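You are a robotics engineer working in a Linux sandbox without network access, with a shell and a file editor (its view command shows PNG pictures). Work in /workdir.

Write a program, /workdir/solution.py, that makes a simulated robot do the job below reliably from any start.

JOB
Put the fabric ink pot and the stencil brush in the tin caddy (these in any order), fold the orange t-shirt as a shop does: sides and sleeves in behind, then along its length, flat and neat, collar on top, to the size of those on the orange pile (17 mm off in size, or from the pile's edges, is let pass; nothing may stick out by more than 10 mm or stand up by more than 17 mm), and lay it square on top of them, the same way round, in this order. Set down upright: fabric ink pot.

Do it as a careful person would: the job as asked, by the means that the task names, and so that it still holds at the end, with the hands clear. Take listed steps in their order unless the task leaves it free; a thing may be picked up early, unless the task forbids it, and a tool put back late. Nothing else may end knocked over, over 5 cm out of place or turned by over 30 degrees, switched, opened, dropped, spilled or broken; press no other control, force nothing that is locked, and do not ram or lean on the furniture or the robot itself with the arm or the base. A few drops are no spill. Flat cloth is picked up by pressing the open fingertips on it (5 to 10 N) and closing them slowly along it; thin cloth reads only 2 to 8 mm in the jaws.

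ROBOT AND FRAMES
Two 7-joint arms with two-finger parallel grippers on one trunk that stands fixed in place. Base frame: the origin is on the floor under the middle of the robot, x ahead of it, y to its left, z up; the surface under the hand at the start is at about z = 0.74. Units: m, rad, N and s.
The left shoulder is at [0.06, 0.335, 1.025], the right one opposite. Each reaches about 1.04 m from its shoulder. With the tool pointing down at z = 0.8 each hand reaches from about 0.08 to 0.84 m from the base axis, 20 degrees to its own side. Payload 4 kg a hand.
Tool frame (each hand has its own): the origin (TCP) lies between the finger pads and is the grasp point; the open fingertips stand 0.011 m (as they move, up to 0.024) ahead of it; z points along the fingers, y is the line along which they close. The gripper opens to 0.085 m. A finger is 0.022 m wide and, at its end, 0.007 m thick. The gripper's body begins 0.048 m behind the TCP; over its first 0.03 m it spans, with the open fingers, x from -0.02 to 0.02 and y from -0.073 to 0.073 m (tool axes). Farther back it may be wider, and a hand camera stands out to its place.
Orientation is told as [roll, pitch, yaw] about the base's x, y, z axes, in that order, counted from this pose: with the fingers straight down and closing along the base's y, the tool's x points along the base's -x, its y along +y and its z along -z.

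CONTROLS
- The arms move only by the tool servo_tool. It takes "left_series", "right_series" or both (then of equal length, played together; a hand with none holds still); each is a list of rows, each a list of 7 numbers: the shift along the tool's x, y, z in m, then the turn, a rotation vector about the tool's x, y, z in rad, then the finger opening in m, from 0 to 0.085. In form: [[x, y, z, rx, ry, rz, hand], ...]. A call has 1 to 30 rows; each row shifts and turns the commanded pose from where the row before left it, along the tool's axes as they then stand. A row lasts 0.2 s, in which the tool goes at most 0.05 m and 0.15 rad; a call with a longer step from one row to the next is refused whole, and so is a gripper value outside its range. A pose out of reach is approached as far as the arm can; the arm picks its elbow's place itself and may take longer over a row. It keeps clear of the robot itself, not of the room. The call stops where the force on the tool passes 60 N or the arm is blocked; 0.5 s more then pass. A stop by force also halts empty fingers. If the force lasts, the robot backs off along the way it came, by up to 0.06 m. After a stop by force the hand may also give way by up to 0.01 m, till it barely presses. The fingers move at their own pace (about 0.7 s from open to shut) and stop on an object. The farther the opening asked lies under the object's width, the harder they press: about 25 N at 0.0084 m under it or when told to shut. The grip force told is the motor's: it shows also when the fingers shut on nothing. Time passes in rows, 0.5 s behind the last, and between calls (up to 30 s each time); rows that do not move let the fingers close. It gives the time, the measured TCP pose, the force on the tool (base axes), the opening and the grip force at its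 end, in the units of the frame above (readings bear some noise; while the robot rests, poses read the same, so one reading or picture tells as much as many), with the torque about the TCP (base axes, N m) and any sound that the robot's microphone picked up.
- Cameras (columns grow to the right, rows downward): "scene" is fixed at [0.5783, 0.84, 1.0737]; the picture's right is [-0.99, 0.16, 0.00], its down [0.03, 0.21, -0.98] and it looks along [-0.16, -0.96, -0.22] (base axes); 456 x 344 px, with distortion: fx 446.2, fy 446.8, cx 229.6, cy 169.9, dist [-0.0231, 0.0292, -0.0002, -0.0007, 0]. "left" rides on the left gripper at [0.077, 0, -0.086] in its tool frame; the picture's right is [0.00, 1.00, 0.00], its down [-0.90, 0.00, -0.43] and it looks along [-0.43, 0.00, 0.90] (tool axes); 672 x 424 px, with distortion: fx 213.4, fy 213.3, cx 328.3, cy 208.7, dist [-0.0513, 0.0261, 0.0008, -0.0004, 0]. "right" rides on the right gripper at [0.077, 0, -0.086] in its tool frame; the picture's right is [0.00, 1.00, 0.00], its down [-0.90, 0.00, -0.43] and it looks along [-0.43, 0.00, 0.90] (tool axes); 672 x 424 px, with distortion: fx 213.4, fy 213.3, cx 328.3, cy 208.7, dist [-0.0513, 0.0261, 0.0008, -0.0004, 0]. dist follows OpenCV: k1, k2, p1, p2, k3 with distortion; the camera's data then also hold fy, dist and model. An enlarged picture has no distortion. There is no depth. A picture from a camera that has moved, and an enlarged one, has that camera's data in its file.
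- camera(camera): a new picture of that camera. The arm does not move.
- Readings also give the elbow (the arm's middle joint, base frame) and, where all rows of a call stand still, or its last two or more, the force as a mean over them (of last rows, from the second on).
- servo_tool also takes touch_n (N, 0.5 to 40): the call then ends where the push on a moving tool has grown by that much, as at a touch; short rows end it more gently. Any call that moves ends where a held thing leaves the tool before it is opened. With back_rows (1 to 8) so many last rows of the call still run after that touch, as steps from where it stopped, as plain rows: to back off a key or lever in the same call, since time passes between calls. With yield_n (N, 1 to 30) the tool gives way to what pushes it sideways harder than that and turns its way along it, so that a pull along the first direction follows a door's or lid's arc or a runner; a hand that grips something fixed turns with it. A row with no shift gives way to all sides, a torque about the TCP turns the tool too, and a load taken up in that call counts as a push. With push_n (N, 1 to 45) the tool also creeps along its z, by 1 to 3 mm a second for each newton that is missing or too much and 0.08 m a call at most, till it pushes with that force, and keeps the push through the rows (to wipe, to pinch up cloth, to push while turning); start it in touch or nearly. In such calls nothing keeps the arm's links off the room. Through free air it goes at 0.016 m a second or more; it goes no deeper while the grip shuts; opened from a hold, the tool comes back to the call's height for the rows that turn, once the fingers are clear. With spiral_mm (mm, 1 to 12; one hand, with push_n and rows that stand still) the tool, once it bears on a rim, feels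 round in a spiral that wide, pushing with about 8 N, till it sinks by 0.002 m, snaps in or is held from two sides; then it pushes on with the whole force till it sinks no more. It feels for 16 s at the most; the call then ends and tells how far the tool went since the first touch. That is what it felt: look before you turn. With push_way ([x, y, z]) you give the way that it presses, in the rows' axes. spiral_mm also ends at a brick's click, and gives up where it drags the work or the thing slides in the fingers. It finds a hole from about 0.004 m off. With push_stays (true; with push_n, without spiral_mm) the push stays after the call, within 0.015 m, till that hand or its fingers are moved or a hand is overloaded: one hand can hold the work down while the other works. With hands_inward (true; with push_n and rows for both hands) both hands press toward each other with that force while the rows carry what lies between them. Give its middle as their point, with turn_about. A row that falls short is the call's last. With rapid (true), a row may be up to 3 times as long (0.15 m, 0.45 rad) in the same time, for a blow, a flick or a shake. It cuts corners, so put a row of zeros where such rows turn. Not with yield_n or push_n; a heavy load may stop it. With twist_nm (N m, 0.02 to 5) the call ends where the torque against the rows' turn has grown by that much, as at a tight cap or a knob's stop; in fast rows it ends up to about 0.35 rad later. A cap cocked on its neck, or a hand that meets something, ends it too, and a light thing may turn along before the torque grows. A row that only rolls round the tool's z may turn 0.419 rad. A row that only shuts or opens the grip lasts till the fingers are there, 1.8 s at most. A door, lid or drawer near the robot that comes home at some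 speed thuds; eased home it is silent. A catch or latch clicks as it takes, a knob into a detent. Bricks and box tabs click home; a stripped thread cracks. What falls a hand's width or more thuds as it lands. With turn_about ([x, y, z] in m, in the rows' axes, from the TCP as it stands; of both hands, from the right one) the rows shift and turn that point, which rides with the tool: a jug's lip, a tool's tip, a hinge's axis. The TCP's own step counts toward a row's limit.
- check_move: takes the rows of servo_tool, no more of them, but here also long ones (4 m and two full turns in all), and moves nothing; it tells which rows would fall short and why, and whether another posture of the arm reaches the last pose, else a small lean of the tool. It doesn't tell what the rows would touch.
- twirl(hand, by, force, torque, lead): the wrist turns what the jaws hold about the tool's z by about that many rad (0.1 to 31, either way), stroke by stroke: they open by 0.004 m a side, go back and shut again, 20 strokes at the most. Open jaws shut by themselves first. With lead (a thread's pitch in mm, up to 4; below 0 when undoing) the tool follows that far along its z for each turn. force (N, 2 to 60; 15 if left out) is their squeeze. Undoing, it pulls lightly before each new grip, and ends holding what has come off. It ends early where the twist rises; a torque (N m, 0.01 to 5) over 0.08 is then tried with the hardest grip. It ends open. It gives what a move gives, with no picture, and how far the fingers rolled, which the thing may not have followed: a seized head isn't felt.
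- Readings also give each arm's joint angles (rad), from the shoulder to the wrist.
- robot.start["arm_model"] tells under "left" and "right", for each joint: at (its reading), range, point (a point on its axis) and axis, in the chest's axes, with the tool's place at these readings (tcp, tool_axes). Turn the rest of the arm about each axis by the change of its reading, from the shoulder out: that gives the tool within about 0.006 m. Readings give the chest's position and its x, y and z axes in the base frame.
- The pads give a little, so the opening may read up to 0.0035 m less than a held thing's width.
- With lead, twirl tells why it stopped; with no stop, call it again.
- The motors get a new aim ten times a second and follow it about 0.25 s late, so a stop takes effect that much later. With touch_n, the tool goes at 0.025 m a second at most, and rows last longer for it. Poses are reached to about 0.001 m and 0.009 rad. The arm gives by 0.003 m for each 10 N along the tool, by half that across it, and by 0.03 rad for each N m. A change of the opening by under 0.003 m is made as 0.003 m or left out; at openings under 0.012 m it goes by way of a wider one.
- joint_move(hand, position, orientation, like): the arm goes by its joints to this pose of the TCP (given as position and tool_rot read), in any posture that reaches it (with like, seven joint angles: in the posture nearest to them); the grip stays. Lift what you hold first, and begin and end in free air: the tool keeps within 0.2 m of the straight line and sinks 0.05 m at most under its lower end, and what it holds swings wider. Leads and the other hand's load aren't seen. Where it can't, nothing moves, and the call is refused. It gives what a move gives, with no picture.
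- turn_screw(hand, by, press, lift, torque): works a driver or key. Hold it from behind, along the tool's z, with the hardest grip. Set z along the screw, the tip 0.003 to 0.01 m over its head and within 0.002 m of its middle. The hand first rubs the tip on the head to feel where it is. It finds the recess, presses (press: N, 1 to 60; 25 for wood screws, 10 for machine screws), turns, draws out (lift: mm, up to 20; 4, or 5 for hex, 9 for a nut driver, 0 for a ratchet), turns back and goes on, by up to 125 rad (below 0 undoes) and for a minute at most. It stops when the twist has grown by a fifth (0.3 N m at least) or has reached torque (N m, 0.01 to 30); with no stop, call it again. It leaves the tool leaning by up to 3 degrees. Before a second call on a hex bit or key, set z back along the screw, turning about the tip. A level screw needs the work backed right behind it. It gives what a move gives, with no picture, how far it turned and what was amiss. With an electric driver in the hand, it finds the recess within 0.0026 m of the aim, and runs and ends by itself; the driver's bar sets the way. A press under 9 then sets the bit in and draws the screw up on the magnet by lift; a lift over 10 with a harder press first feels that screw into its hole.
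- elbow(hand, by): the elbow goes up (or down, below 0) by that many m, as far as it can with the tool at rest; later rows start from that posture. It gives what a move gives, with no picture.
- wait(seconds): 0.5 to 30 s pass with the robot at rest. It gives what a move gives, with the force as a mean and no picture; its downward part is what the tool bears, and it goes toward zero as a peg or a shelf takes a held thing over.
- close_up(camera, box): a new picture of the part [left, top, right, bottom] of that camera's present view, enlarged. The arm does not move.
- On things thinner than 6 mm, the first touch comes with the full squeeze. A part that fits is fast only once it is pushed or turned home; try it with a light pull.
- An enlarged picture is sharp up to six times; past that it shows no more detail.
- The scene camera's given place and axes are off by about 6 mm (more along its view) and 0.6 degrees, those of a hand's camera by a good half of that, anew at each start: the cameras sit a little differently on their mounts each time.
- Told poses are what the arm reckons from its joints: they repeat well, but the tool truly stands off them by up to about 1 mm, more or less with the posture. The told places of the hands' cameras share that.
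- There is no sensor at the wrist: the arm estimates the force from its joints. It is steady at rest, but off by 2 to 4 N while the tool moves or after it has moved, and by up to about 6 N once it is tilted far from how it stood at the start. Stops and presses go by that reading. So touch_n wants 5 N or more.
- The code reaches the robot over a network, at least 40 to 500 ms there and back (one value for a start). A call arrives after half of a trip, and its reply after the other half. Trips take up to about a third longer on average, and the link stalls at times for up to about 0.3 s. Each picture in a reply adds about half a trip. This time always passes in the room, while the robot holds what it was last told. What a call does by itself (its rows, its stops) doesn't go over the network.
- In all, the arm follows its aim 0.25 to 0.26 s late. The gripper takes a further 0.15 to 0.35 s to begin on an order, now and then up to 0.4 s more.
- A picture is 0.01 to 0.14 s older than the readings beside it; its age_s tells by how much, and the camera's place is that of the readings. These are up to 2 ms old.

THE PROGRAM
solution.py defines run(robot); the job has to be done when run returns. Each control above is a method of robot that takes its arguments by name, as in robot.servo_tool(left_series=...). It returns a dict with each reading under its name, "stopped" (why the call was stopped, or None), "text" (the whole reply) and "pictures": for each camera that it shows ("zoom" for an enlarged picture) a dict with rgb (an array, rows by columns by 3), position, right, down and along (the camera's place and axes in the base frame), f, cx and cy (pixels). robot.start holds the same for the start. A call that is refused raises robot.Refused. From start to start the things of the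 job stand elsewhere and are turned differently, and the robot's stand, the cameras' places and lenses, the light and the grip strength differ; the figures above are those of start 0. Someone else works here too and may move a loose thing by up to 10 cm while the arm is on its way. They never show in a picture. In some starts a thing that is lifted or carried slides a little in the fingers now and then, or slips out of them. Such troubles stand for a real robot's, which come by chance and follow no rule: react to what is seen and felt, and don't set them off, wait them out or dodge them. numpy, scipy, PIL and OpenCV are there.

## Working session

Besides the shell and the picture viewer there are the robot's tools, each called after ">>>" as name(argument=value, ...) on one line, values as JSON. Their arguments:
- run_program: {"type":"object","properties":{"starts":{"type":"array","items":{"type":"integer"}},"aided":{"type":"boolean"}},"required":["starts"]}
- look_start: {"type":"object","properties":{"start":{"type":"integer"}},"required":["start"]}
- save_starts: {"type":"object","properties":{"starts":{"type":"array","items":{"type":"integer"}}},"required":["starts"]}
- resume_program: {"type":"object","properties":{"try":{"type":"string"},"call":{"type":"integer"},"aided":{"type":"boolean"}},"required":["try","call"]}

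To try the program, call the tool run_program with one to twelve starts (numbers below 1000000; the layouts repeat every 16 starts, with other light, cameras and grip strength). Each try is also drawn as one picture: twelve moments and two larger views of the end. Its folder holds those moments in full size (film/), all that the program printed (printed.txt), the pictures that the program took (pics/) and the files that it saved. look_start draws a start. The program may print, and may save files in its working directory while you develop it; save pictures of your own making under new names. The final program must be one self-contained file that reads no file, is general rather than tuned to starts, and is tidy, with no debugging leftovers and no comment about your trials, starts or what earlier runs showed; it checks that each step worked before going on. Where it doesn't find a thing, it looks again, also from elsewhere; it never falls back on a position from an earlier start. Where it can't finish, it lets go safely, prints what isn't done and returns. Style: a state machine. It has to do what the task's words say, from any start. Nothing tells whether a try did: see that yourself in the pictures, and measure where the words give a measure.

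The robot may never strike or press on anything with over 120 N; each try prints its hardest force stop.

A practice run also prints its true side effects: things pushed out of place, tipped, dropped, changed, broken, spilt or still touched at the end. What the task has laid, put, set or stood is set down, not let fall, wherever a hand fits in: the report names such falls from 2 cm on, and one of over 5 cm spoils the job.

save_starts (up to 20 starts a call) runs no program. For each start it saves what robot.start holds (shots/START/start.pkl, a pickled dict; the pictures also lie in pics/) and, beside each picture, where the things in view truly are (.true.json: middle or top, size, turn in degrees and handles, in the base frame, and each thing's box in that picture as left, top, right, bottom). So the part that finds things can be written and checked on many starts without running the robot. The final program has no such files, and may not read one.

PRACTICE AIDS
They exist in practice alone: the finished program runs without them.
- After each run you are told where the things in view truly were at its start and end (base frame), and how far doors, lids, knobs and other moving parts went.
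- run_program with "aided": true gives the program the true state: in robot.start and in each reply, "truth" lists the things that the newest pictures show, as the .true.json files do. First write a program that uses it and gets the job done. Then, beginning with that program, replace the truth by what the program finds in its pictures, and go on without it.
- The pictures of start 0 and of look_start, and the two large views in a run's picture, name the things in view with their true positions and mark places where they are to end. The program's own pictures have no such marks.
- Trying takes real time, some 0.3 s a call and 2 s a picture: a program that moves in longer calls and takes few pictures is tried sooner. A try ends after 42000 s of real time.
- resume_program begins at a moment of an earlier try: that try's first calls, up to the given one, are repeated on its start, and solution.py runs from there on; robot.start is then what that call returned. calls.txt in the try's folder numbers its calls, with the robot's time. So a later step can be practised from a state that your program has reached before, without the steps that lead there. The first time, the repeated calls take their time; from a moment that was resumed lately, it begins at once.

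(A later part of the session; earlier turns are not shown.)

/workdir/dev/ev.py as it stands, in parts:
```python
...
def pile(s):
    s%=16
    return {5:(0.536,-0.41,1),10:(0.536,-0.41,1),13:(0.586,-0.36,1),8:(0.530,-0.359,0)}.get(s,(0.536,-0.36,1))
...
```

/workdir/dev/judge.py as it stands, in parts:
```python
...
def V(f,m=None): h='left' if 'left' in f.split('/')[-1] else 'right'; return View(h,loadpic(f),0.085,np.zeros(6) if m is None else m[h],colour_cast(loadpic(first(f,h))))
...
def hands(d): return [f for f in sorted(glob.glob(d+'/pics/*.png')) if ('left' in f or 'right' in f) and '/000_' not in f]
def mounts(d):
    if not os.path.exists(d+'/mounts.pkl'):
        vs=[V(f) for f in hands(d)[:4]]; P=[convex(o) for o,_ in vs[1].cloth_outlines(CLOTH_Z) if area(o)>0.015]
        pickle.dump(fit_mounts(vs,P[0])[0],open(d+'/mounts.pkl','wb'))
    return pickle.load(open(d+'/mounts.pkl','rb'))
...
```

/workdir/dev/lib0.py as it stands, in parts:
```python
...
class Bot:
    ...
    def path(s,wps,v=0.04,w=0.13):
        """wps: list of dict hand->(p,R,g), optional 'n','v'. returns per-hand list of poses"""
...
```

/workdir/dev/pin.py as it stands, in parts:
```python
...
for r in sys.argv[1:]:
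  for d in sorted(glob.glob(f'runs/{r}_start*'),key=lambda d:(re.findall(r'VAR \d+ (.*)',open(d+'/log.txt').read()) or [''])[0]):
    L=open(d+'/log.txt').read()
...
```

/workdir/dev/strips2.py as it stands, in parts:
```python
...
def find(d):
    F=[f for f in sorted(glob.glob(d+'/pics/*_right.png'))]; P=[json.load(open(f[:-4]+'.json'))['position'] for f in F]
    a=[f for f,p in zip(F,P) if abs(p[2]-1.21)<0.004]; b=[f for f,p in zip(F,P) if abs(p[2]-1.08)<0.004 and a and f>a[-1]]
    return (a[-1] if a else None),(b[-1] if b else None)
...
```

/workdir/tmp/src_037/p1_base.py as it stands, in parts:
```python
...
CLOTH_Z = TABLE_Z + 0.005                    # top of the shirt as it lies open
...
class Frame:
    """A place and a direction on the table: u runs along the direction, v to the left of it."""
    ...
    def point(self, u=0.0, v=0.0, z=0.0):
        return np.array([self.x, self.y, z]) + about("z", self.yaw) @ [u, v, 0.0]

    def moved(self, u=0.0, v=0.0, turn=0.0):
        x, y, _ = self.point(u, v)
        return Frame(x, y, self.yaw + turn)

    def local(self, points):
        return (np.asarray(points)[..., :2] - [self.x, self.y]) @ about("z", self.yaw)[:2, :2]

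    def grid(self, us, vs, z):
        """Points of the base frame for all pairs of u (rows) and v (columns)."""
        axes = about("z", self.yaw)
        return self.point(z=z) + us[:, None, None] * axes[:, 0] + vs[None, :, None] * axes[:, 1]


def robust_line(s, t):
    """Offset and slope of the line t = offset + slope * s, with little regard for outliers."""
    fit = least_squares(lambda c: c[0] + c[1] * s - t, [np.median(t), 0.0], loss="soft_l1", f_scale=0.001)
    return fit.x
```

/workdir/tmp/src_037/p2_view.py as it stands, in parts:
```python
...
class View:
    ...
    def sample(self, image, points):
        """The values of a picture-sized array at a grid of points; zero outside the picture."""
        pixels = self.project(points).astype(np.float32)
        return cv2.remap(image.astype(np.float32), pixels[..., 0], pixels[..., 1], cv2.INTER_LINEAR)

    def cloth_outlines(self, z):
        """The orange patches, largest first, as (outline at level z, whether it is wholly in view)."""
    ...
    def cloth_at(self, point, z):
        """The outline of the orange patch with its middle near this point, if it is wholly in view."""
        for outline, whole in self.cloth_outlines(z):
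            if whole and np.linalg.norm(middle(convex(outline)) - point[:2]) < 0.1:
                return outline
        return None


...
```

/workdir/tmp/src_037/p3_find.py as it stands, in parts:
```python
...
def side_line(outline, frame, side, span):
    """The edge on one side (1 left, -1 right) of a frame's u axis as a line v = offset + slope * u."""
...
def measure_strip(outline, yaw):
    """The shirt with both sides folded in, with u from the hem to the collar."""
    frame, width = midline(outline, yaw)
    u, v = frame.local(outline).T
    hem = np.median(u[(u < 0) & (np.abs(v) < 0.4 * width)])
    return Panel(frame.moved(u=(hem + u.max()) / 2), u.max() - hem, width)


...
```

View /workdir/tmp/m.png

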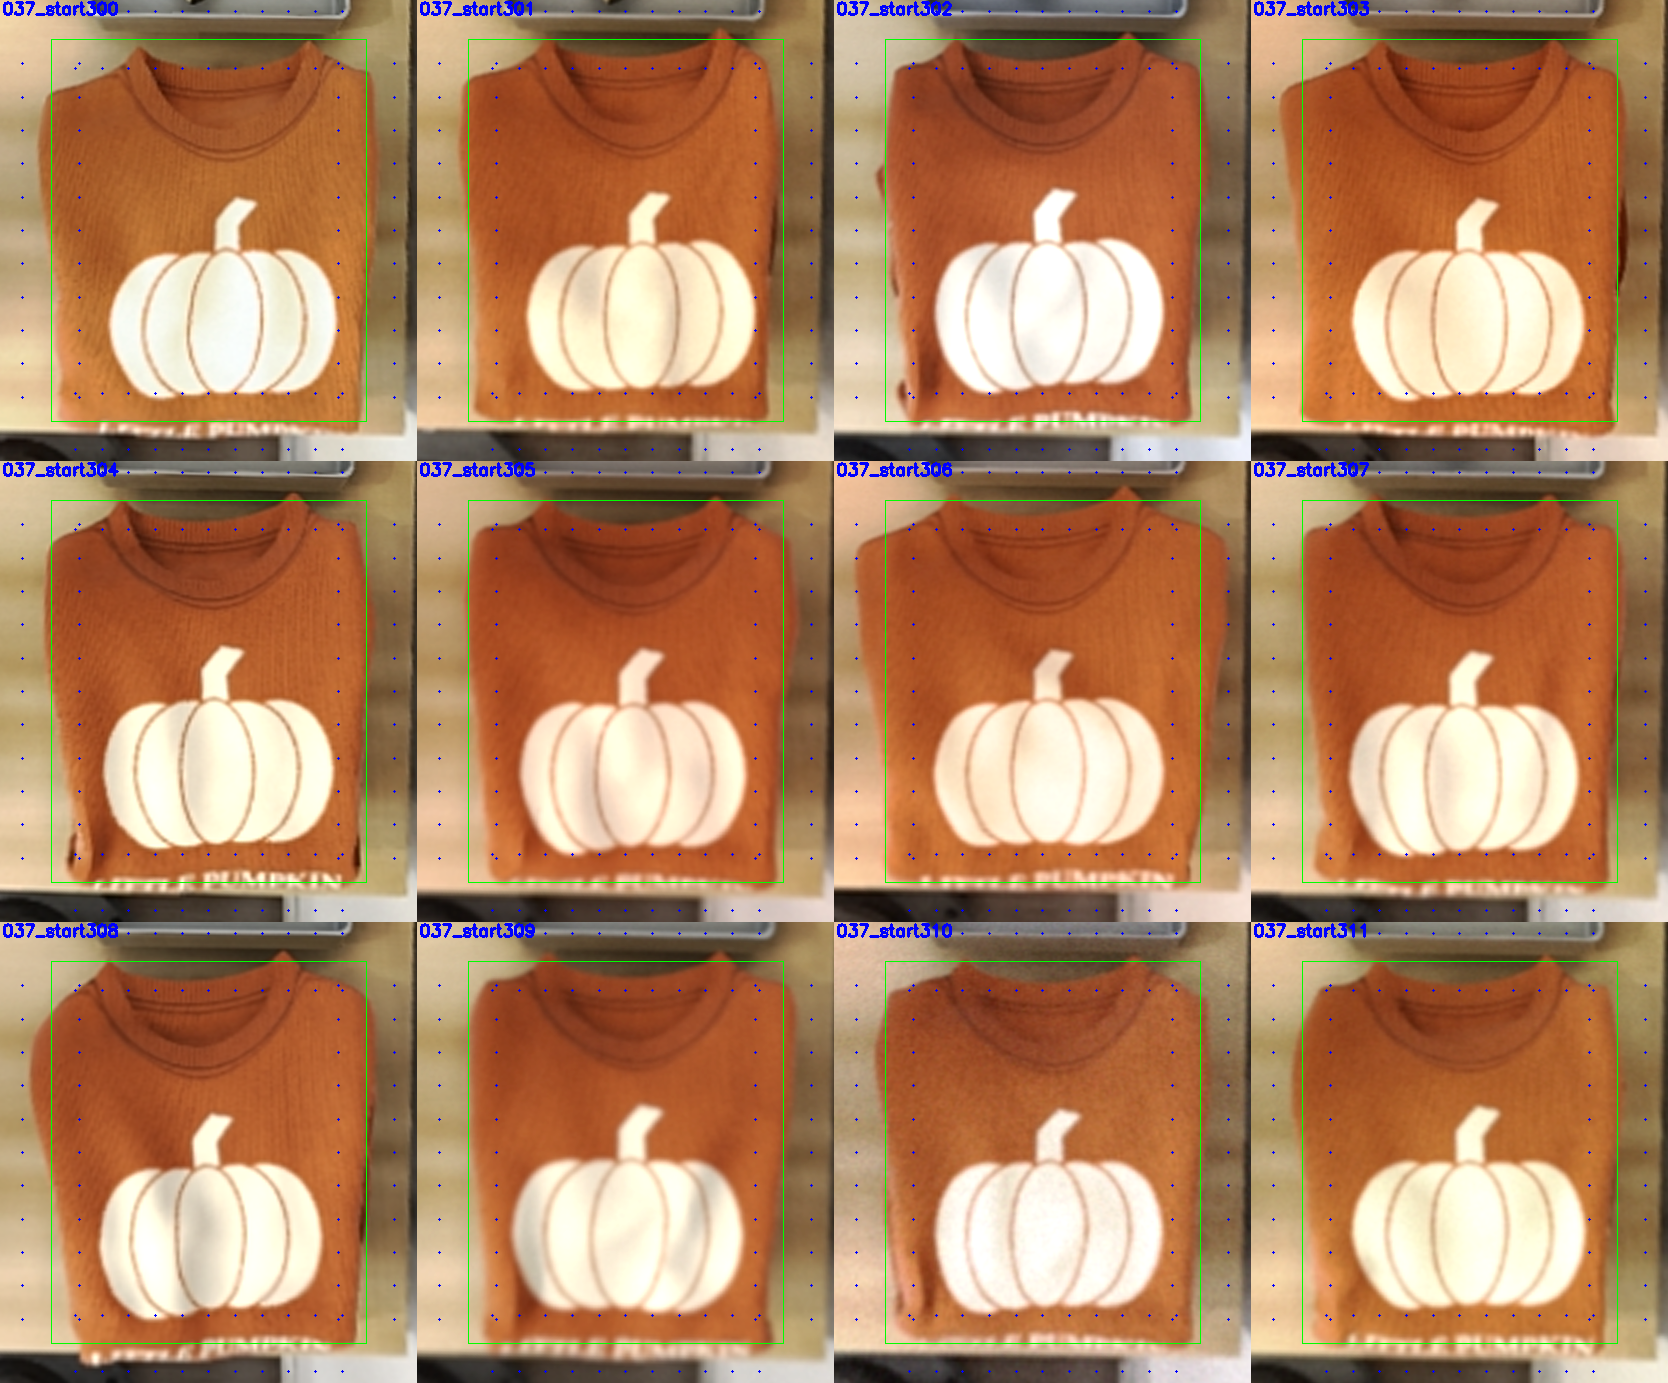

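```bash
cd /workdir && tail -32 runs/037_start306/calls.txt | cut -c1-260 && cat dev/strips2.py && cat dev/hook.py && cat dev/x15.py && cat build.sh && ls runs/037_start306/film
```

```text
67 157.9 s servo_tool
68 163.2 s servo_tool
69 167.0 s servo_tool
70 170.7 s servo_tool
71 170.8 s camera
72 175.8 s servo_tool
73 177.7 s servo_tool
74 185.1 s servo_tool
75 191.2 s servo_tool
76 195.4 s servo_tool
77 199.2 s servo_tool
78 199.4 s camera
79 203.1 s servo_tool
80 210.8 s joint_move
81 212.2 s joint_move
82 215.7 s servo_tool
83 217.6 s servo_tool
84 224.2 s servo_tool
85 230.2 s servo_tool
86 236.3 s servo_tool
87 236.4 s camera
88 236.7 s camera
89 242.8 s servo_tool
90 242.9 s camera
91 243.2 s camera
92 246.5 s servo_tool
93 247.5 s servo_tool
94 249.0 s servo_tool
95 252.0 s servo_tool
96 255.7 s servo_tool
97 255.8 s camera
98 257.6 s wait
# strips2.py RUN:START ... (unaided runs): after fold 1, strip, and the square_up views
import sys,glob,re,cv2,numpy as np; sys.path.insert(0,'/workdir/dev')
from util import *
def find(d):
    F=[f for f in sorted(glob.glob(d+'/pics/*_right.png'))]; P=[json.load(open(f[:-4]+'.json'))['position'] for f in F]
    a=[f for f,p in zip(F,P) if abs(p[2]-1.21)<0.004]; b=[f for f,p in zip(F,P) if abs(p[2]-1.08)<0.004 and a and f>a[-1]]
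    return (a[-1] if a else None),(b[-1] if b else None)
if __name__=='__main__':
  T=[]
  for a in sys.argv[1:]:
    r,s=a.split(':'); d=f'runs/{r}_start{s}'; oy=-0.05*(int(s)%16 in(5,10)); ox=0.05*(int(s)%16==13); col=[]
    for f,x1 in zip(find(d),(0.79,0.66)):
        if f: col.append(ortho(loadpic(f),0.748,0.40+ox,x1+ox,-0.165+oy,0.3449+oy,0.00125))
    if not col: continue
    im=np.vstack([c[:,:408] for c in col]).copy(); cv2.putText(im,a,(2,14),0,0.5,(0,0,255),1); T.append(im[:520])
  T=[np.pad(t,((0,520-t.shape[0]),(0,0),(0,0))) for t in T]; T+=[np.zeros_like(T[0])]*(-len(T)%4)
  save('tmp/m.png',np.vstack([np.hstack(T[i:i+4]) for i in range(0,len(T),4)]))


# ======================= dev hook
import time as _t, pickle as _pk
_T0=_t.time(); _N=[0]; STOP_AT=None; SHOTS=True
def LOG(*a): open('log.txt','a').write(' '.join(map(str,a))+'\n')
np.set_printoptions(precision=4,suppress=True,linewidth=200)
_call=Arms.call
def _logged(s,control,**k):
    _N[0]+=1
    try: r=_call(s,control,**k)
    except Trouble as e: LOG('   REFUSED',e); raise
    d=s.readings; hs=[h for h in HANDS if h+'_series' in k or k.get('hand')==h]
    LOG(f"  [{_N[0]}] t={d['clock']:.1f} {control} {k.get('camera','')}",{a:k[a] for a in('touch_n','push_n') if a in k} or '',(r.get('stopped') or '')[:100])
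    for h in hs: LOG('      ',h[0],np.round(d[h+'_position'],4),'F',d[h+'_wrist_force'],'w',d[h+'_grip_width'],'el',np.round(d[h+'_elbow'],2),'q',np.round(d[h+'_joint angles'],1))
    for l in r['text'].split('\n'):
        if 'reach' in l or 'sound' in l or 'short' in l: LOG('       !!',l[:200])
    return r
Arms.call=_logged
def TRUE(job,name,top=False):
    L=[t for t in job.arms.readings.get('truth') or [] if t['name']==name]
    return L[0] if L else None
def ZOOM(job,lo,hi,cam='scene'):
    p=job.arms.robot.start['pictures'][cam]; d=np.array([[x,y,z] for x in(lo[0],hi[0]) for y in(lo[1],hi[1]) for z in(lo[2],hi[2])])-p['position']; z=d@p['along']
    u=p['f']*(d@p['right'])/z+p['cx']; v=p['f']*(d@p['down'])/z+p['cy']; H,W=p['rgb'].shape[:2]
    job.arms.call('close_up',camera=cam,box=[int(max(0,u.min()-10)),int(max(0,v.min()-10)),int(min(W,u.max()+10)),int(min(H,v.max()+10))])
def _fmt(x):
    if isinstance(x,Frame): return f'({x.x:.4f},{x.y:.4f},{x.yaw:.1f})'
    if isinstance(x,Panel): return f'{_fmt(x.frame)} {x.length:.4f}x{x.width:.4f} top {x.top:.3f}'
    if isinstance(x,Thing): return f'{x.kind.name} {_fmt(x.frame)} up={x.upright}'
    return str(x)
def _spy(name):
    f=globals()[name]
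    def g(*a,**k):
        r=f(*a,**k); LOG('    =',name,_fmt(r)); return r
    globals()[name]=g
for _n in ('measure_shirt','measure_strip','measure_stack','find_caddy','find_thing','sag_of','height_of_cloth','fit_mounts'): _spy(_n)
def SHIRT(job,tag):
    t=TRUE(job,'orange t-shirt')
    if t: LOG('    TRUTH',tag,{k:t[k] for k in('corners','top_z','own_corners','neck') if k in t})
def _wrap(name):
    f=getattr(Job,name)
    def g(s):
        LOG(f'STATE {name} call={_N[0]} real={_t.time()-_T0:.0f}')
        if name==STOP_AT: return None
        _ST[0]=name
        if name=='take':
            t=TRUE(s,s.thing.kind.name); LOG('    TAKE',_fmt(s.thing),s.grip,t and (t['centre'],t['yaw']))
        if SHOTS and name in("inspect",):
            c=s.pile.frame.point(z=0.74)
            ZOOM(s,c+([0,-0.1,0.02] if name=='lay_on_pile' else [-0.15,-0.13,0]),c+([0.25,0.1,0.3] if name=='lay_on_pile' else [0.15,0.13,0.11]))
        r=f(s)
        if name in('pinch_first_side','pinch_second_side','pinch_middle'): LOG('    PINCH',name,s.arms.width('left'),s.arms.width('right'))
        return r
    g.__name__=name; setattr(Job,name,g)
for _n in STATES if 'STATES' in globals() else ('survey locate approach take carry_across carry_to_caddy set_down check_caddy next_thing pinch_first_side fold_first_side pinch_second_side fold_second_side pinch_middle draw_onto_pile turn_onto_pile square_up release inspect').split(): _wrap(_n)
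import os as _os
def TICKET(name):
    for i in range(99):
        try: _os.mkdir(f'/workdir/tmp/tickets/{name}_{i}'); return i
        except FileExistsError: pass
import re as _re
def START(): return int(_re.search(r'start(\d+)',_os.getcwd()).group(1))
def RESUME(robot,run,holding=True):
    s=open(f'/workdir/runs/{run}_start{START()}/log.txt').read(); job=Job(robot)
    a=_re.findall(r'array\(\[(.*?)\]\)',s[s.index('= fit_mounts'):],_re.S)[:2]
    job.arms.mounts=dict(zip(HANDS,[np.array([float(v) for v in x.split(',')]) for x in a]))
    def panel(n):
        v=[float(x) for x in _re.findall(n+r' \((\S+),(\S+),(\S+)\) (\S+)x(\S+) top (\S+)',s)[0]]; return Panel(Frame(*v[:3]),*v[3:])
    job.pile=panel('measure_stack'); job.shirt=panel('measure_shirt'); job.target=job.pile.frame; job.to_fetch=[]
    if holding: job.arms.asked={h:0.0 for h in HANDS}
    return job
_ST=['']
_cfa=Job.cloth_from_above
def _cfa2(s,*a,**k):
    try: return _cfa(s,*a,**k)
    finally:
        if _ST[0] in('pinch_second_side','pinch_middle','inspect'): SHIRT(s,_ST[0])
Job.cloth_from_above=_cfa2
def STATE(name):
    def d(f): f.__name__=name; setattr(Job,name,f); _wrap(name)
    return d

VAR=[('a',260),('b',1400)]; V=VAR[0]
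_pm=Job.pinch_middle
def _p(s):
    global TOE_IN
    TOE_IN=V[1]; return _pm(s)
_p.__name__='pinch_middle'; Job.pinch_middle=_p
#RUN
_spy('overhang')
_dr=Job.draw_onto_pile
def _d(s): TRACK(s,'pinched',s.crease); return _dr(s)
_d.__name__='draw_onto_pile'; Job.draw_onto_pile=_d
def TRACK(s,tag,frame):
    s.arms.call('camera',camera='scene'); t=TRUE(s,'orange t-shirt')
    if t:
        f=lambda p:np.c_[frame.local(np.array(p).reshape(-1,3)),np.array(p).reshape(-1,3)[:,2]-0.74]*1e3
        LOG('    TRACK',tag,f(t['own_corners']).round().astype(int).tolist(),f(t['neck']).round().astype(int).tolist(),f(t['corners']).round().astype(int).tolist(),t['top_z'],s.arms.width('left'),s.arms.width('right'))
_sq=Job.square_up
def _s(s):
    LOG('    HELD',s.arms.width('left'),s.arms.width('right'),'yaw',s.target.yaw-s.pile.frame.yaw)
    return _sq(s)
_s.__name__='square_up'; Job.square_up=_s
_lk=Arms.look
def _look(a,hand):
    v=_lk(a,hand)
    if _ST[0]=='square_up' and hand=='left': SHIRT(JOB,f'lay{JOB.layings}')
    return v
Arms.look=_look
def run(robot):
    global V,JOB
    i=[0,1,2,3,4,5,6,7,9,10,11,13].index(START())%2; V=VAR[i]; LOG('VAR',i,V)
    JOB=Job(robot); JOB.run()
#!/bin/sh
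# build.sh [dev]: solution.py from src/ (with the logging hook if "dev")
cd /workdir; cat src/p1_base.py src/p2_view.py src/p3_find.py src/p4_arms.py src/p5_job.py > tmp/final.py
if [ "$1" = dev ]; then cat tmp/final.py dev/hook.py $2 > solution.py; else cp tmp/final.py solution.py; fi
00_0s.png
01_23s.png
02_35s.png
03_55s.png
04_75s.png
05_87s.png
06_108s.png
07_123s.png
08_163s.png
09_195s.png
10_224s.png
11_258s.png
```

```bash
cd /workdir && python3 dev/strips2.py 037:300 037:301 037:302 037:303 037:304 037:305 037:306 037:307 037:308 037:309 037:310 037:311
```

```text
(no output)
```

View /workdir/tmp/m.png

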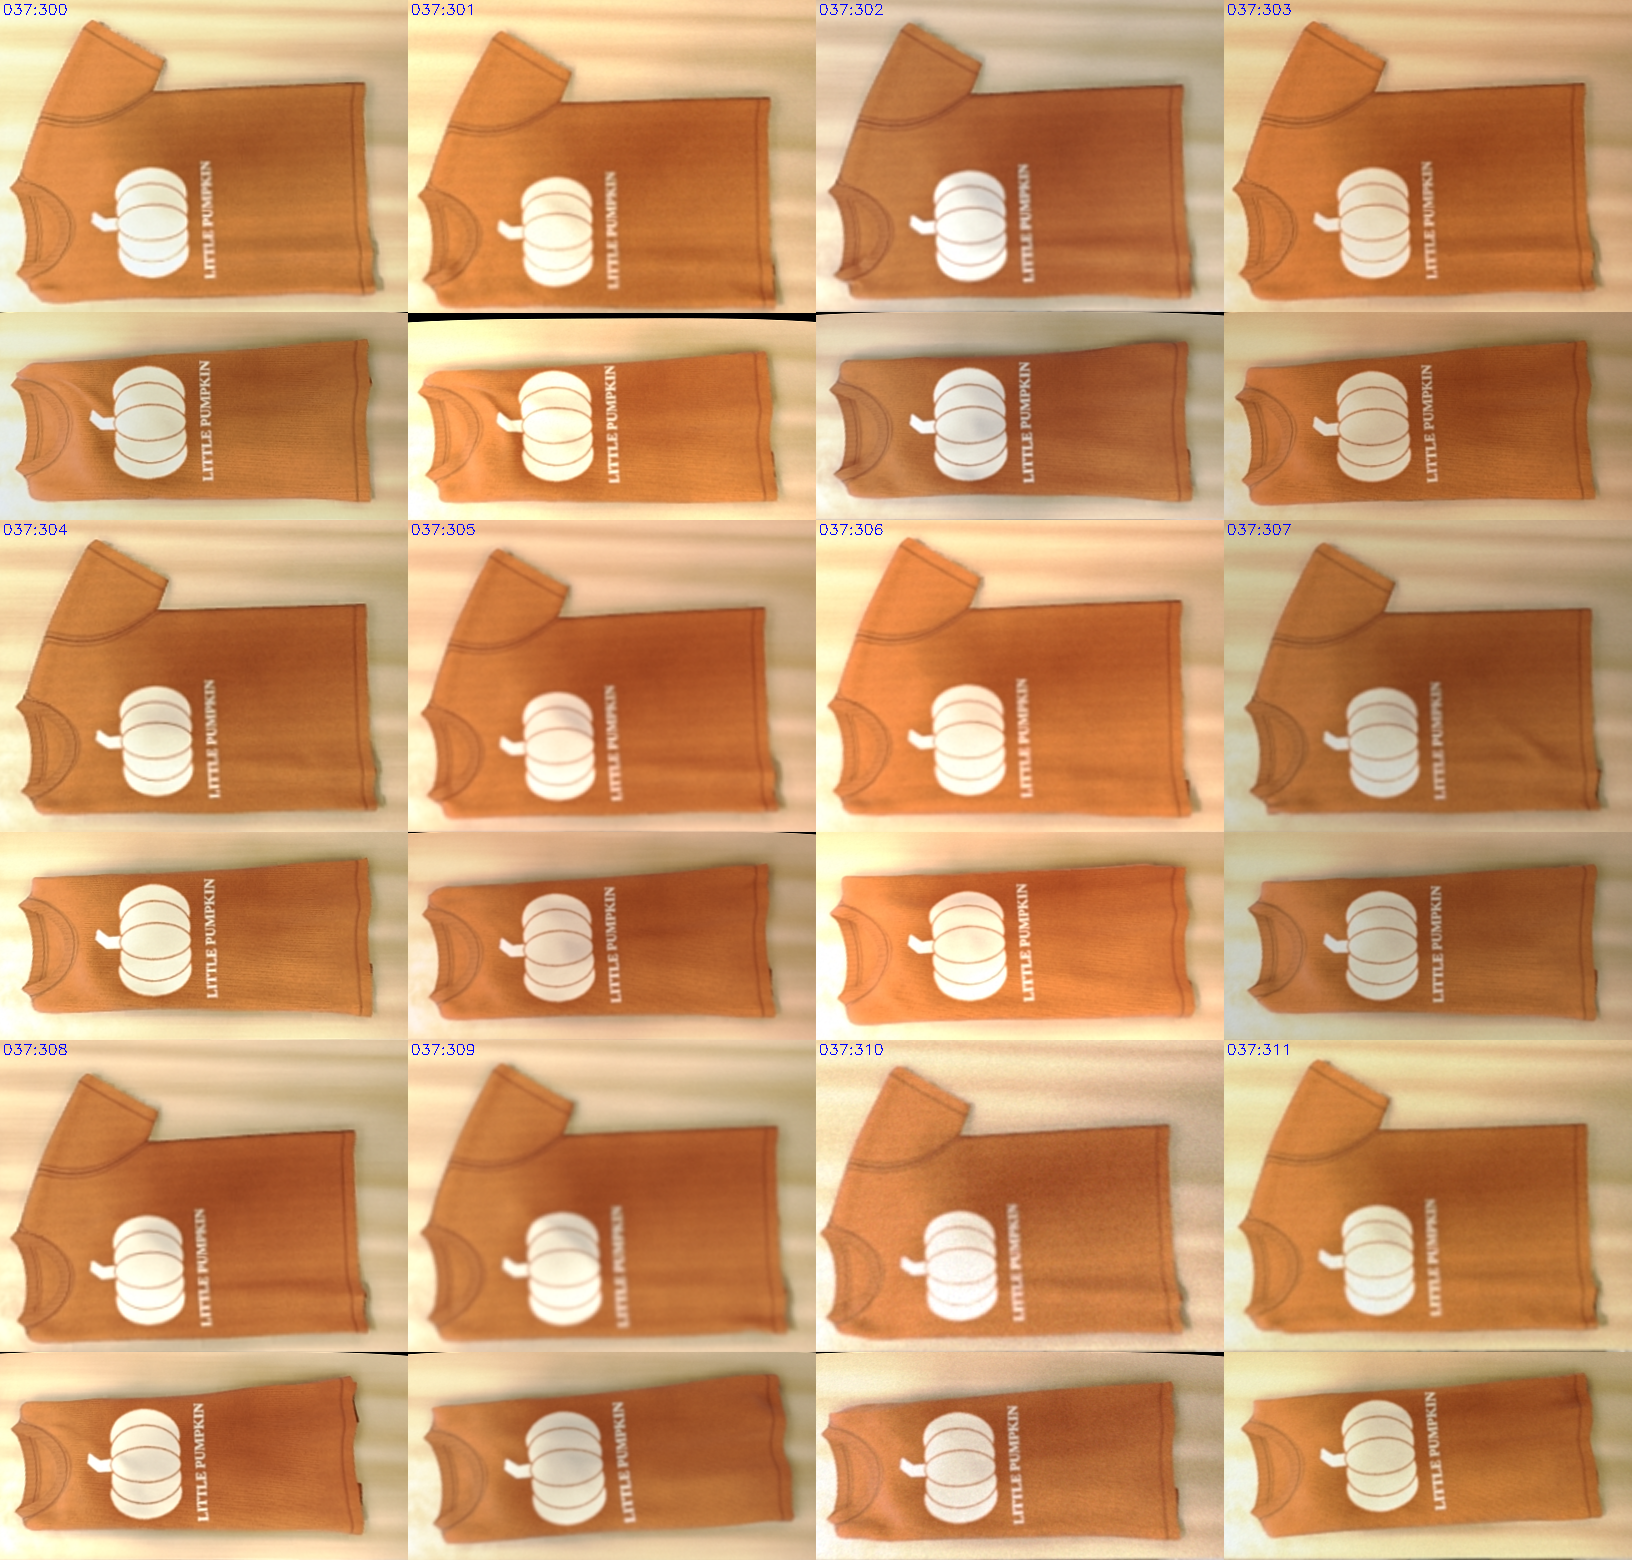

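```bash
cd /workdir && cat > dev/memo.py <<'E'
# memo.py RUN... : shoulder half widths vs the neck in the strip and at the end (works for unaided + dev runs)
import sys,glob,re; sys.path.insert(0,'/workdir/dev')
from judge import *
from strips2 import find
def shoulders(o,frame):
    u,v=frame.local(o).T; top=u.max()
    vc=np.mean([v[(u>top-.1)&(u<top-.04)].max(),v[(u>top-.1)&(u<top-.04)].min()])
    tips=[np.array([u[m][u[m].argmax()],v[m][u[m]>u[m].max()-.002].mean()]) for m in((v>vc+.02)&(v<vc+.075),(v<vc-.02)&(v>vc-.075))]
    n=(tips[0]+tips[1])/2
    def e(a,b): m=(u<n[0]-a)&(u>n[0]-b); return (v[m].max()-n[1])*1e3,(n[1]-v[m].min())*1e3
    return n,e,tips
rows=[]
for r in sys.argv[1:]:
  for d in sorted(glob.glob(f'runs/{r}_start*'),key=lambda s:int(s.split('start')[1])):
    try:
        m=mounts(d); a,b=find(d); v=V(b,m); o=v.cloth_outlines(0.75)[0][0]; st=measure_strip(o,90)
        n,e,t=shoulders(o,st.frame); sL,sR=e(.02,.06); mL,mR=e(.23,.27); hL,hR=e(.38,.42)
        s=int(d.split('start')[1]); P=Frame(*pile(s)); F=[f for f in hands(d) if 'right' in f.split('/')[-1]]
        v=V(F[-1],m); o=v.cloth_at(P.point(),0.797); n2,e2,t2=shoulders(o,P); fL,fR=e2(.02,.06)
        lays=sum('left' in f.split('/')[-1] and f>b for f in hands(d))
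        print(f'{d[5:]:14} strip sh {sL:4.0f} {sR:4.0f} mid {mL:4.0f} {mR:4.0f} hem {hL:4.0f} {hR:4.0f} len {st.length*1e3:.0f} | final {fL:4.0f} {fR:4.0f} W {fL+fR:4.0f} neck v {n2[1]*1e3:+3.0f} tipd {(t2[0][0]-t2[1][0])*1e3:+3.0f} lays {lays} | dL {fL-sL:+3.0f} dR {fR-sR:+3.0f}')
        rows.append([sL,sR,mL,mR,hL,hR,fL,fR,lays])
    except Exception as x: print(d,'ERR',repr(x)[:80])
A=np.array(rows); np.set_printoptions(precision=2,suppress=True,linewidth=150); print('sL sR mL mR hL hR fL fR lays');print(A.mean(0),A.std(0)); print(np.corrcoef(np.c_[A,A[:,6]+A[:,7]].T)[[6,7,9]])
E
python3 dev/memo.py 031 032 037; grep -h "PINCH pinch_middle\|HELD\|VAR" runs/031_start{0,1,2,3,4,5,6,7,9,10,11,13}/log.txt | tr '\n' ' ' | sed 's/VAR/\nVAR/g; s/  */ /g' | cut -c1-170
```

```text
031_start0     strip sh   80   82 mid   88   89 hem   96   98 len 438 | final   92   97 W  190 neck v  +4 tipd  -6 lays 1 | dL +12 dR +15
031_start1     strip sh   81   84 mid   88   91 hem   93   99 len 435 | final   95  105 W  200 neck v  +2 tipd  +0 lays 2 | dL +15 dR +21
031_start2     strip sh   86   90 mid   92   95 hem   95  102 len 439 | final   93   99 W  192 neck v  +3 tipd  -8 lays 1 | dL  +7 dR +10
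031_start3     strip sh   83   87 mid   88   94 hem   98   98 len 434 | final   91  106 W  196 neck v  +1 tipd  -3 lays 2 | dL  +8 dR +18
031_start4     strip sh   86   81 mid   90   89 hem  102   95 len 436 | final  102   95 W  198 neck v  -3 tipd  -5 lays 1 | dL +17 dR +14
031_start5     strip sh   84   86 mid   88   92 hem  100   98 len 436 | final  101   97 W  198 neck v  -7 tipd  +1 lays 1 | dL +17 dR +11
031_start6     strip sh   80   81 mid   91   91 hem  102  107 len 430 | final   93   98 W  191 neck v  -2 tipd  -3 lays 1 | dL +13 dR +18
031_start7     strip sh   81   85 mid   85   90 hem   94  100 len 432 | final  110  102 W  211 neck v  -5 tipd  -1 lays 2 | dL +29 dR +17
031_start9     strip sh   86   89 mid   90   94 hem   97  101 len 434 | final   97   97 W  195 neck v  -9 tipd  -3 lays 1 | dL +12 dR  +8
031_start10    strip sh   82   90 mid   88   97 hem   99  100 len 438 | final   91   98 W  188 neck v  -3 tipd  -4 lays 1 | dL  +8 dR  +7
031_start11    strip sh   88   85 mid   91   93 hem   99   99 len 436 | final   97  103 W  200 neck v  +0 tipd  -7 lays 1 | dL  +9 dR +18
031_start13    strip sh   85   88 mid   88   90 hem   90   93 len 434 | final   95   99 W  195 neck v  -3 tipd  -7 lays 1 | dL +10 dR +12
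032_start100   strip sh   83   91 mid   84   89 hem   87   97 len 438 | final   96  106 W  202 neck v  +0 tipd  -6 lays 2 | dL +13 dR +15
runs/032_start101 ERR AttributeError("'NoneType' object has no attribute 'split'")
032_start102   strip sh   81   87 mid   87   97 hem   94  103 len 435 | final   99  101 W  200 neck v  +2 tipd  -2 lays 1 | dL +18 dR +14
032_start103   strip sh   80   81 mid   89   91 hem   98   98 len 434 | final   93   96 W  189 neck v  +1 tipd  -1 lays 1 | dL +13 dR +14
032_start104   strip sh   81   86 mid   86   96 hem   96  103 len 433 | final   96  118 W  214 neck v +12 tipd  -8 lays 2 | dL +16 dR +32
runs/032_start105 ERR IndexError('too many indices for array: array is 0-dimensional, but 1 were index
032_start106   strip sh   83   77 mid   92   85 hem   96   95 len 430 | final   99   94 W  194 neck v  -7 tipd  -6 lays 1 | dL +16 dR +17
032_start107   strip sh   83   86 mid   88   92 hem  100   98 len 434 | final  101   96 W  197 neck v  -5 tipd  -4 lays 1 | dL +18 dR +10
032_start108   strip sh   81   85 mid   89   90 hem   99   98 len 432 | final  103   98 W  201 neck v  -2 tipd  -2 lays 2 | dL +22 dR +13
032_start109   strip sh   86   89 mid   88   91 hem   96   99 len 432 | final  105   97 W  202 neck v  -3 tipd  -1 lays 1 | dL +18 dR  +9
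032_start110   strip sh   85   72 mid   99   83 hem  108   91 len 431 | final  109   90 W  199 neck v -12 tipd  +0 lays 2 | dL +24 dR +18
032_start111   strip sh   76   88 mid   85   96 hem   94  102 len 442 | final   91   98 W  190 neck v  -5 tipd  -3 lays 1 | dL +15 dR +11
037_start300   strip sh   92   77 mid   99   83 hem  109   89 len 431 | final  111   93 W  203 neck v  -9 tipd  -5 lays 2 | dL +19 dR +16
037_start301   strip sh   88   78 mid   94   80 hem   97   88 len 434 | final  103   86 W  189 neck v  -6 tipd  -5 lays 1 | dL +16 dR  +7
037_start302   strip sh   81   87 mid   84   90 hem   95  101 len 436 | final   91   99 W  190 neck v  +1 tipd  -5 lays 1 | dL +10 dR +13
037_start303   strip sh   83   87 mid   89   96 hem   97   99 len 434 | final  110   95 W  206 neck v  -4 tipd  -2 lays 2 | dL +27 dR  +8
037_start304   strip sh   82   87 mid   85   91 hem   97   98 len 435 | final   96   97 W  194 neck v  +1 tipd  -6 lays 1 | dL +14 dR +10
037_start305   strip sh   83   84 mid   87   90 hem   97   96 len 436 | final   98   98 W  196 neck v  -3 tipd  -3 lays 1 | dL +15 dR +14
037_start306   strip sh   88   96 mid   87   97 hem   89  100 len 437 | final  109  113 W  222 neck v  +2 tipd  -6 lays 2 | dL +21 dR +17
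037_start307   strip sh   80   86 mid   86   93 hem   96  100 len 437 | final   95   96 W  191 neck v  -2 tipd  -1 lays 1 | dL +15 dR +10
037_start308   strip sh   76   83 mid   85   89 hem   95  101 len 433 | final   97  107 W  204 neck v  +7 tipd  -8 lays 2 | dL +21 dR +24
037_start309   strip sh   79   86 mid   83   88 hem   87   94 len 436 | final   96   96 W  192 neck v  -5 tipd  -1 lays 1 | dL +17 dR +10
037_start310   strip sh   82   86 mid   88   93 hem  100   96 len 435 | final  104   96 W  200 neck v  -4 tipd  -3 lays 1 | dL +22 dR +10
037_start311   strip sh   84   86 mid   85   87 hem   89   93 len 436 | final  100   94 W  195 neck v  -2 tipd  -4 lays 1 | dL +16 dR  +8
sL sR mL mR hL hR fL fR lays
[82.89 85.13 88.39 90.97 96.56 97.9  98.84 98.97  1.32] [3.27 4.47 3.61 4.   4.8  3.94 5.92 5.92 0.47]
[[ 0.49 -0.22  0.4  -0.3   0.3  -0.42  1.   -0.21  0.43  0.63]
 [-0.23  0.55 -0.45  0.57 -0.41  0.57 -0.21  1.    0.46  0.63]
 [ 0.21  0.26 -0.04  0.21 -0.09  0.12  0.63  0.63  0.71  1.  ]]

VAR 0 ('a', 260) PINCH pinch_middle 0.0076 0.0083 HELD 0.0068 0.0079 yaw 0.0 
VAR 1 ('b', 1400) PINCH pinch_middle 0.0065 0.0085 HELD 0.0054 0.0075 yaw 0.0 HELD 0.0054 0.0075 yaw 2.750197416627961 
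VAR 0 ('a', 260) PINCH pinch_middle 0.0068 0.0077 HELD 0.0065 0.0071 yaw 0.0 
VAR 1 ('b', 1400) PINCH pinch_middle 0.0077 0.0077 HELD 0.0067 0.0072 yaw 0.0 HELD 0.0067 0.0072 yaw 2.2918311805233023 
VAR 0 ('a', 260) PINCH pinch_middle 0.0077 0.0077 HELD 0.0068 0.0073 yaw 0.0 
VAR 1 ('b', 1400) PINCH pinch_middle 0.0084 0.0072 HELD 0.0072 0.0068 yaw 0.0 
VAR 0 ('a', 260) PINCH pinch_middle 0.0064 0.0084 HELD 0.0056 0.008 yaw 0.0 
VAR 1 ('b', 1400) PINCH pinch_middle 0.0073 0.0075 HELD 0.0065 0.0073 yaw 0.0 HELD 0.0065 0.0073 yaw -2.750197416627954 
VAR 0 ('a', 260) PINCH pinch_middle 0.008 0.009 HELD 0.007 0.0077 yaw 0.0 
VAR 1 ('b', 1400) PINCH pinch_middle 0.0059 0.0072 HELD 0.0056 0.0065 yaw 0.0 
VAR 0 ('a', 260) PINCH pinch_middle 0.008 0.0076 HELD 0.0068 0.0068 yaw 0.0 
VAR 1 ('b', 1400) PINCH pinch_middle 0.009 0.007 HELD 0.007 0.0066 yaw 0.0 
```

```bash
cd /workdir && cat > dev/lay1.py <<'E'
# lay1.py RUN... : edges at each lay (square_up pictures), mm beyond the true pile box
import sys,glob,re; sys.path.insert(0,'/workdir/dev')
from judge import *
from strips2 import find
def edge(view,P,side,z=0.797):
    out=np.arange(-0.03,0.045,0.001); pts=P.grid(0.229*np.arange(0.2,0.45,0.01),side*(0.0945+out),z)
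    r=view.sample(view.redness,pts); level=(np.median(r[:,:15])+np.percentile(r[:,-8:],75))/2
    return np.percentile(out[np.argmax((r<level)&(out>-0.012),axis=1)],85)*1e3
for r in sys.argv[1:]:
  for d in sorted(glob.glob(f'runs/{r}_start*'),key=lambda s:int(s.split('start')[1])):
    try:
        m=mounts(d); a,b=find(d); P=Frame(*pile(int(d.split('start')[1]))); F=[f for f in hands(d) if f>b]; s=''
        for i,f in enumerate(F):
            if 'left' in f.split('/')[-1]:
                L,R=edge(V(f,m),P,1),edge(V(F[i+1],m),P,-1); s+=f' | L {L:+3.0f} R {R:+3.0f} W {189+L+R:3.0f}'
        v=V(F[-1],m); L,R=edge(v,P,1),edge(v,P,-1)
        print(f'{d[5:]:14} end L {L:+3.0f} R {R:+3.0f} W {189+L+R:3.0f}',s)
    except Exception as x: print(d,'ERR',repr(x)[:60])
E
python3 dev/lay1.py 031 032 037
```

```text
031_start0     end L  +3 R  +4 W 196  | L  +4 R  +1 W 194
031_start1     end L  +5 R +11 W 205  | L  -3 R +14 W 200 | L  +6 R  +9 W 204
031_start2     end L  +2 R  +3 W 194  | L  +3 R  +1 W 193
031_start3     end L  -1 R +12 W 200  | L  -6 R +15 W 198 | L  -1 R  +9 W 198
031_start4     end L  +6 R  +7 W 202  | L  +5 R  +7 W 201
031_start5     end L  +2 R +12 W 203  | L  +3 R  +9 W 201
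031_start6     end L  -3 R  +8 W 194  | L  -3 R  +6 W 192
031_start7     end L +11 R +15 W 215  | L +12 R  +8 W 209 | L +13 R +14 W 216
031_start9     end L  -5 R +13 W 197  | L  -3 R +10 W 196
031_start10    end L  -6 R  +9 W 192  | L  -3 R  +9 W 195
031_start11    end L  +3 R +11 W 203  | L  +4 R  +7 W 200
031_start13    end L  -2 R +10 W 197  | L  -3 R +12 W 198
032_start100   end L  +2 R +15 W 206  | L  +2 R +15 W 206 | L  +7 R +13 W 209
runs/032_start101 ERR TypeError("'>' not supported between instances of 'str' and 
032_start102   end L  +7 R  +8 W 204  | L  +7 R  +6 W 202
032_start103   end L  +2 R  +4 W 195  | L  +3 R  -1 W 191
032_start104   end L +14 R +15 W 218  | L +12 R +19 W 220 | L +15 R +14 W 218
runs/032_start105 ERR IndexError('list index out of range')
032_start106   end L  -1 R  +9 W 197  | L  +5 R  +7 W 201
032_start107   end L  +2 R  +8 W 199  | L  +4 R  +8 W 201
032_start108   end L  +7 R  +8 W 204  | L  +1 R +12 W 202 | L  +8 R +10 W 207
032_start109   end L  +8 R  +9 W 206  | L  +7 R  +8 W 204
032_start110   end L  +2 R +10 W 201  | L  -3 R +11 W 197 | L  +2 R  +8 W 200
032_start111   end L  -8 R +11 W 192  | L  -5 R  +7 W 192
037_start300   end L  +7 R  +8 W 204  | L +13 R +12 W 215 | L +33 R  +8 W 230
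037_start301   end L  +4 R  +0 W 193  | L  +3 R  +0 W 192
037_start302   end L  -1 R  +7 W 195  | L  -1 R +15 W 203
037_start303   end L +12 R  +7 W 208  | L  +2 R +16 W 207 | L +14 R +11 W 214
037_start304   end L  +3 R  +5 W 197  | L  +7 R  +2 W 198
037_start305   end L  +1 R +10 W 200  | L  +3 R +11 W 203
037_start306   end L +17 R +19 W 225  | L +24 R +16 W 229 | L +20 R +21 W 230
037_start307   end L  +0 R  +7 W 196  | L  +0 R  +9 W 198
037_start308   end L +12 R  +8 W 209  | L  +7 R  -2 W 195 | L +11 R +16 W 217
037_start309   end L  -2 R  +9 W 196  | L  +0 R  +9 W 198
037_start310   end L  +5 R  +8 W 202  | L  +4 R  +9 W 202
037_start311   end L  +5 R  +4 W 198  | L  +5 R +10 W 204
```

```bash
cd /workdir && cat > dev/fold2.py <<'E'
# fold2.py RUN... : first fold's edge and the planned second line vs the shirt's centre line, and the strip that came of it
import sys,glob,re; sys.path.insert(0,'/workdir/dev')
from judge import *
from strips2 import find
def tipsof(o,fr,v0,v1):
    u,v=fr.local(o).T; m=(v>v0)&(v<v1); top=u[m].max(); return np.array([top,v[m&(u>top-.002)].mean()])
for r in sys.argv[1:]:
  for d in sorted(glob.glob(f'runs/{r}_start*'),key=lambda s:int(s.split('start')[1])):
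    try:
        m=mounts(d); a,b=find(d); o=V(a,m).cloth_outlines(CLOTH_Z)[0][0]
        s=int(d.split('start')[1]); P=Frame(*pile(s)); la=Frame(P.x-0.536+0.52,P.y+0.455,90)
        off,sl=side_line(o,la,1,(-.18,.16)); e=la.moved(v=off,turn=np.degrees(sl)); u,v=e.local(o).T
        hem=np.median(u[(u<-.1)&(v<-.02)&(v>-.189)]); e=e.moved(u=hem); u,v=e.local(o).T
        ro,rs=robust_line(u[(u>.02)&(u<.2)&(v<-.2)],v[(u>.02)&(u<.2)&(v<-.2)])
        t1,t2=tipsof(o,e,-.07,0),tipsof(o,e,-.17,-.1); n=(t1+t2)/2
        E=[v[(abs(u-x)<.012)].max()*1e3 for x in(.025,.2,.33,.38,.405)]
        o2=V(b,m).cloth_outlines(0.75)[0][0]; u2,v2=e.local(o2).T; h2=np.median(u2[(u2<.05)&(v2<-.04)&(v2>-.15)])
        S=[(v2[abs(u2-h2-x)<.012].max()*1e3,v2[abs(u2-h2-x)<.012].min()*1e3) for x in(.025,.2,.39)]
        print(f'{d[5:]:13} yaw {e.yaw:5.1f} side {ro*1e3:4.0f} sl {np.degrees(rs):4.1f} neck {n[0]*1e3:3.0f},{n[1]*1e3:3.0f} edge',' '.join('%+2.0f'%x for x in E),f'| hem {h2*1e3:+3.0f}',' '.join('%+3.0f/%4.0f'%x for x in S),'W',' '.join('%3.0f'%(x-y) for x,y in S))
    except Exception as x: print(d,'ERR',repr(x)[:80])
E
python3 dev/fold2.py 031 032 037
```

```text
031_start0    yaw  91.0 side -256 sl  1.3 neck 437,-81 edge -3 +1 +0 +1 +1 | hem  +1  -9/-202 -13/-189 -15/-178 W 193 176 163
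031_start1    yaw  90.0 side -254 sl  1.0 neck 434,-79 edge -4 +3 -1 +5 -5 | hem  +0 -10/-201 -13/-189 -14/-177 W 191 176 163
031_start2    yaw  89.5 side -269 sl  2.4 neck 439,-80 edge -0 +1 -0 +0 +0 | hem  +0  -4/-202  -8/-192 -10/-185 W 198 184 175
031_start3    yaw  90.7 side -255 sl  0.8 neck 434,-79 edge +1 +2 -0 +1 +1 | hem  +2  +0/-195  -9/-188 -11/-181 W 195 180 170
031_start4    yaw  90.6 side -259 sl  1.0 neck 437,-84 edge +1 +2 -0 +0 -2 | hem  -1  +1/-197  -9/-186  -9/-175 W 198 177 167
031_start5    yaw  90.6 side -261 sl  1.6 neck 438,-81 edge +2 +2 +0 -1 -3 | hem  +2  +1/-197 -10/-187 -10/-179 W 198 177 169
031_start6    yaw  92.4 side -263 sl  2.4 neck 437,-80 edge +2 +1 -0 +1 -0 | hem  +8  +2/-203 -14/-191 -27/-187 W 205 176 160
031_start7    yaw  90.7 side -259 sl  2.3 neck 431,-77 edge -1 +2 -0 +1 -2 | hem  +2  -5/-199 -14/-184 -13/-177 W 193 171 164
031_start9    yaw  89.3 side -266 sl  2.0 neck 438,-82 edge +0 -2 +0 +0 -0 | hem  +4 -14/-212 -15/-197 -11/-185 W 198 182 174
031_start10   yaw  90.6 side -263 sl  1.9 neck 437,-80 edge +2 +1 -0 +3 -1 | hem  +0  +3/-196  -5/-189  -7/-178 W 199 184 172
031_start11   yaw  91.4 side -257 sl  0.5 neck 438,-85 edge +1 +2 +0 +0 -1 | hem  +0  -2/-200  -8/-189  -5/-178 W 198 181 173
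031_start13   yaw  89.7 side -269 sl  2.8 neck 434,-81 edge -0 -0 +1 +2 +1 | hem  -5 -31/-213 -21/-198  -6/-178 W 182 177 172
032_start100  yaw  91.5 side -266 sl  2.5 neck 438,-81 edge +3 +1 +0 +1 +1 | hem  -4 -28/-213 -19/-192  -5/-180 W 186 173 175
runs/032_start101 ERR AttributeError("'NoneType' object has no attribute 'split'")
032_start102  yaw  90.7 side -256 sl  1.0 neck 435,-79 edge +2 +1 -0 +1 +0 | hem  +1  -0/-197  -7/-189 -11/-179 W 197 182 168
032_start103  yaw  89.9 side -254 sl  0.6 neck 436,-80 edge -0 +2 +0 -0 -1 | hem  +2  -2/-198 -10/-186 -12/-173 W 196 176 161
032_start104  yaw  90.8 side -256 sl  1.2 neck 433,-82 edge +1 +2 -0 -1 -5 | hem  -0  -1/-198 -10/-190 -13/-179 W 198 180 166
032_start105  yaw  88.8 side -255 sl  1.2 neck 438,-79 edge -2 +2 +2 -1 -0 | hem  +0  -4/-199 -11/-188 -14/-178 W 195 176 164
032_start106  yaw  91.4 side -256 sl  0.5 neck 438,-83 edge +0 +2 -0 +0 -1 | hem  +3 -15/-206 -17/-192 -21/-181 W 191 175 160
032_start107  yaw  90.8 side -261 sl  1.4 neck 438,-83 edge +0 +2 +0 -2 -3 | hem  +4  +1/-196 -10/-188 -12/-180 W 198 178 168
032_start108  yaw  89.8 side -258 sl  2.0 neck 434,-76 edge -0 +3 -2 +1 +1 | hem  +0  -8/-204 -14/-190 -17/-182 W 196 176 165
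032_start109  yaw  90.3 side -258 sl  1.1 neck 434,-80 edge +1 +0 +0 +1 -0 | hem  +2  -5/-199 -10/-187  -8/-181 W 195 177 173
032_start110  yaw  91.8 side -261 sl  1.1 neck 438,-88 edge -1 +1 +1 -2 -4 | hem  +5  -5/-203 -16/-194 -29/-185 W 198 178 157
032_start111  yaw  90.7 side -260 sl  2.4 neck 438,-75 edge -0 +2 -1 -0 +1 | hem  -0  +3/-195  -9/-187 -15/-179 W 198 178 164
037_start300  yaw  91.5 side -263 sl  1.0 neck 438,-88 edge +3 +1 +0 +2 +1 | hem  +4  +1/-197  -7/-188 -10/-179 W 198 181 168
037_start301  yaw  89.7 side -264 sl  2.0 neck 433,-85 edge -0 +1 +1 +2 +1 | hem  -1 -20/-206 -19/-191 -17/-180 W 186 172 163
037_start302  yaw  90.4 side -262 sl  2.4 neck 436,-79 edge +2 +2 -0 +1 +0 | hem  +0  -4/-199 -12/-185 -11/-178 W 195 173 167
037_start303  yaw  91.6 side -260 sl  1.0 neck 438,-86 edge +2 +1 +0 +1 -0 | hem  +0  +0/-196  -5/-187  -5/-174 W 196 182 169
037_start304  yaw  90.4 side -258 sl  1.0 neck 437,-81 edge +0 +2 +0 +0 -1 | hem  +1  -2/-197 -12/-187 -11/-181 W 195 175 169
037_start305  yaw  91.1 side -259 sl  1.7 neck 435,-81 edge +2 +2 +0 +1 +0 | hem  +1  -5/-197 -11/-186 -10/-177 W 193 175 167
037_start306  yaw  89.2 side -270 sl  2.7 neck 438,-80 edge +3 -1 +1 +3 +4 | hem  -3 -11/-198  -6/-190  +3/-180 W 187 184 184
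037_start307  yaw  90.8 side -257 sl  0.9 neck 437,-81 edge -0 +2 +0 +0 -1 | hem  +1  -0/-196  -9/-186 -12/-178 W 196 177 166
037_start308  yaw  91.8 side -257 sl  1.7 neck 434,-79 edge -0 +2 -1 +0 -1 | hem  +3 -12/-207 -21/-191 -26/-186 W 195 170 159
037_start309  yaw  90.9 side -257 sl  1.2 neck 438,-80 edge -0 +1 +0 +1 +0 | hem  -8 -25/-205 -19/-189  -9/-175 W 180 170 166
037_start310  yaw  91.4 side -261 sl  2.0 neck 437,-82 edge +2 +2 +0 -0 -3 | hem  +1  -2/-198 -10/-190 -12/-179 W 196 180 166
037_start311  yaw  90.5 side -259 sl  1.5 neck 437,-81 edge +2 +2 -0 +1 -3 | hem  -5 -24/-207 -19/-191  -8/-180 W 183 172 172
```

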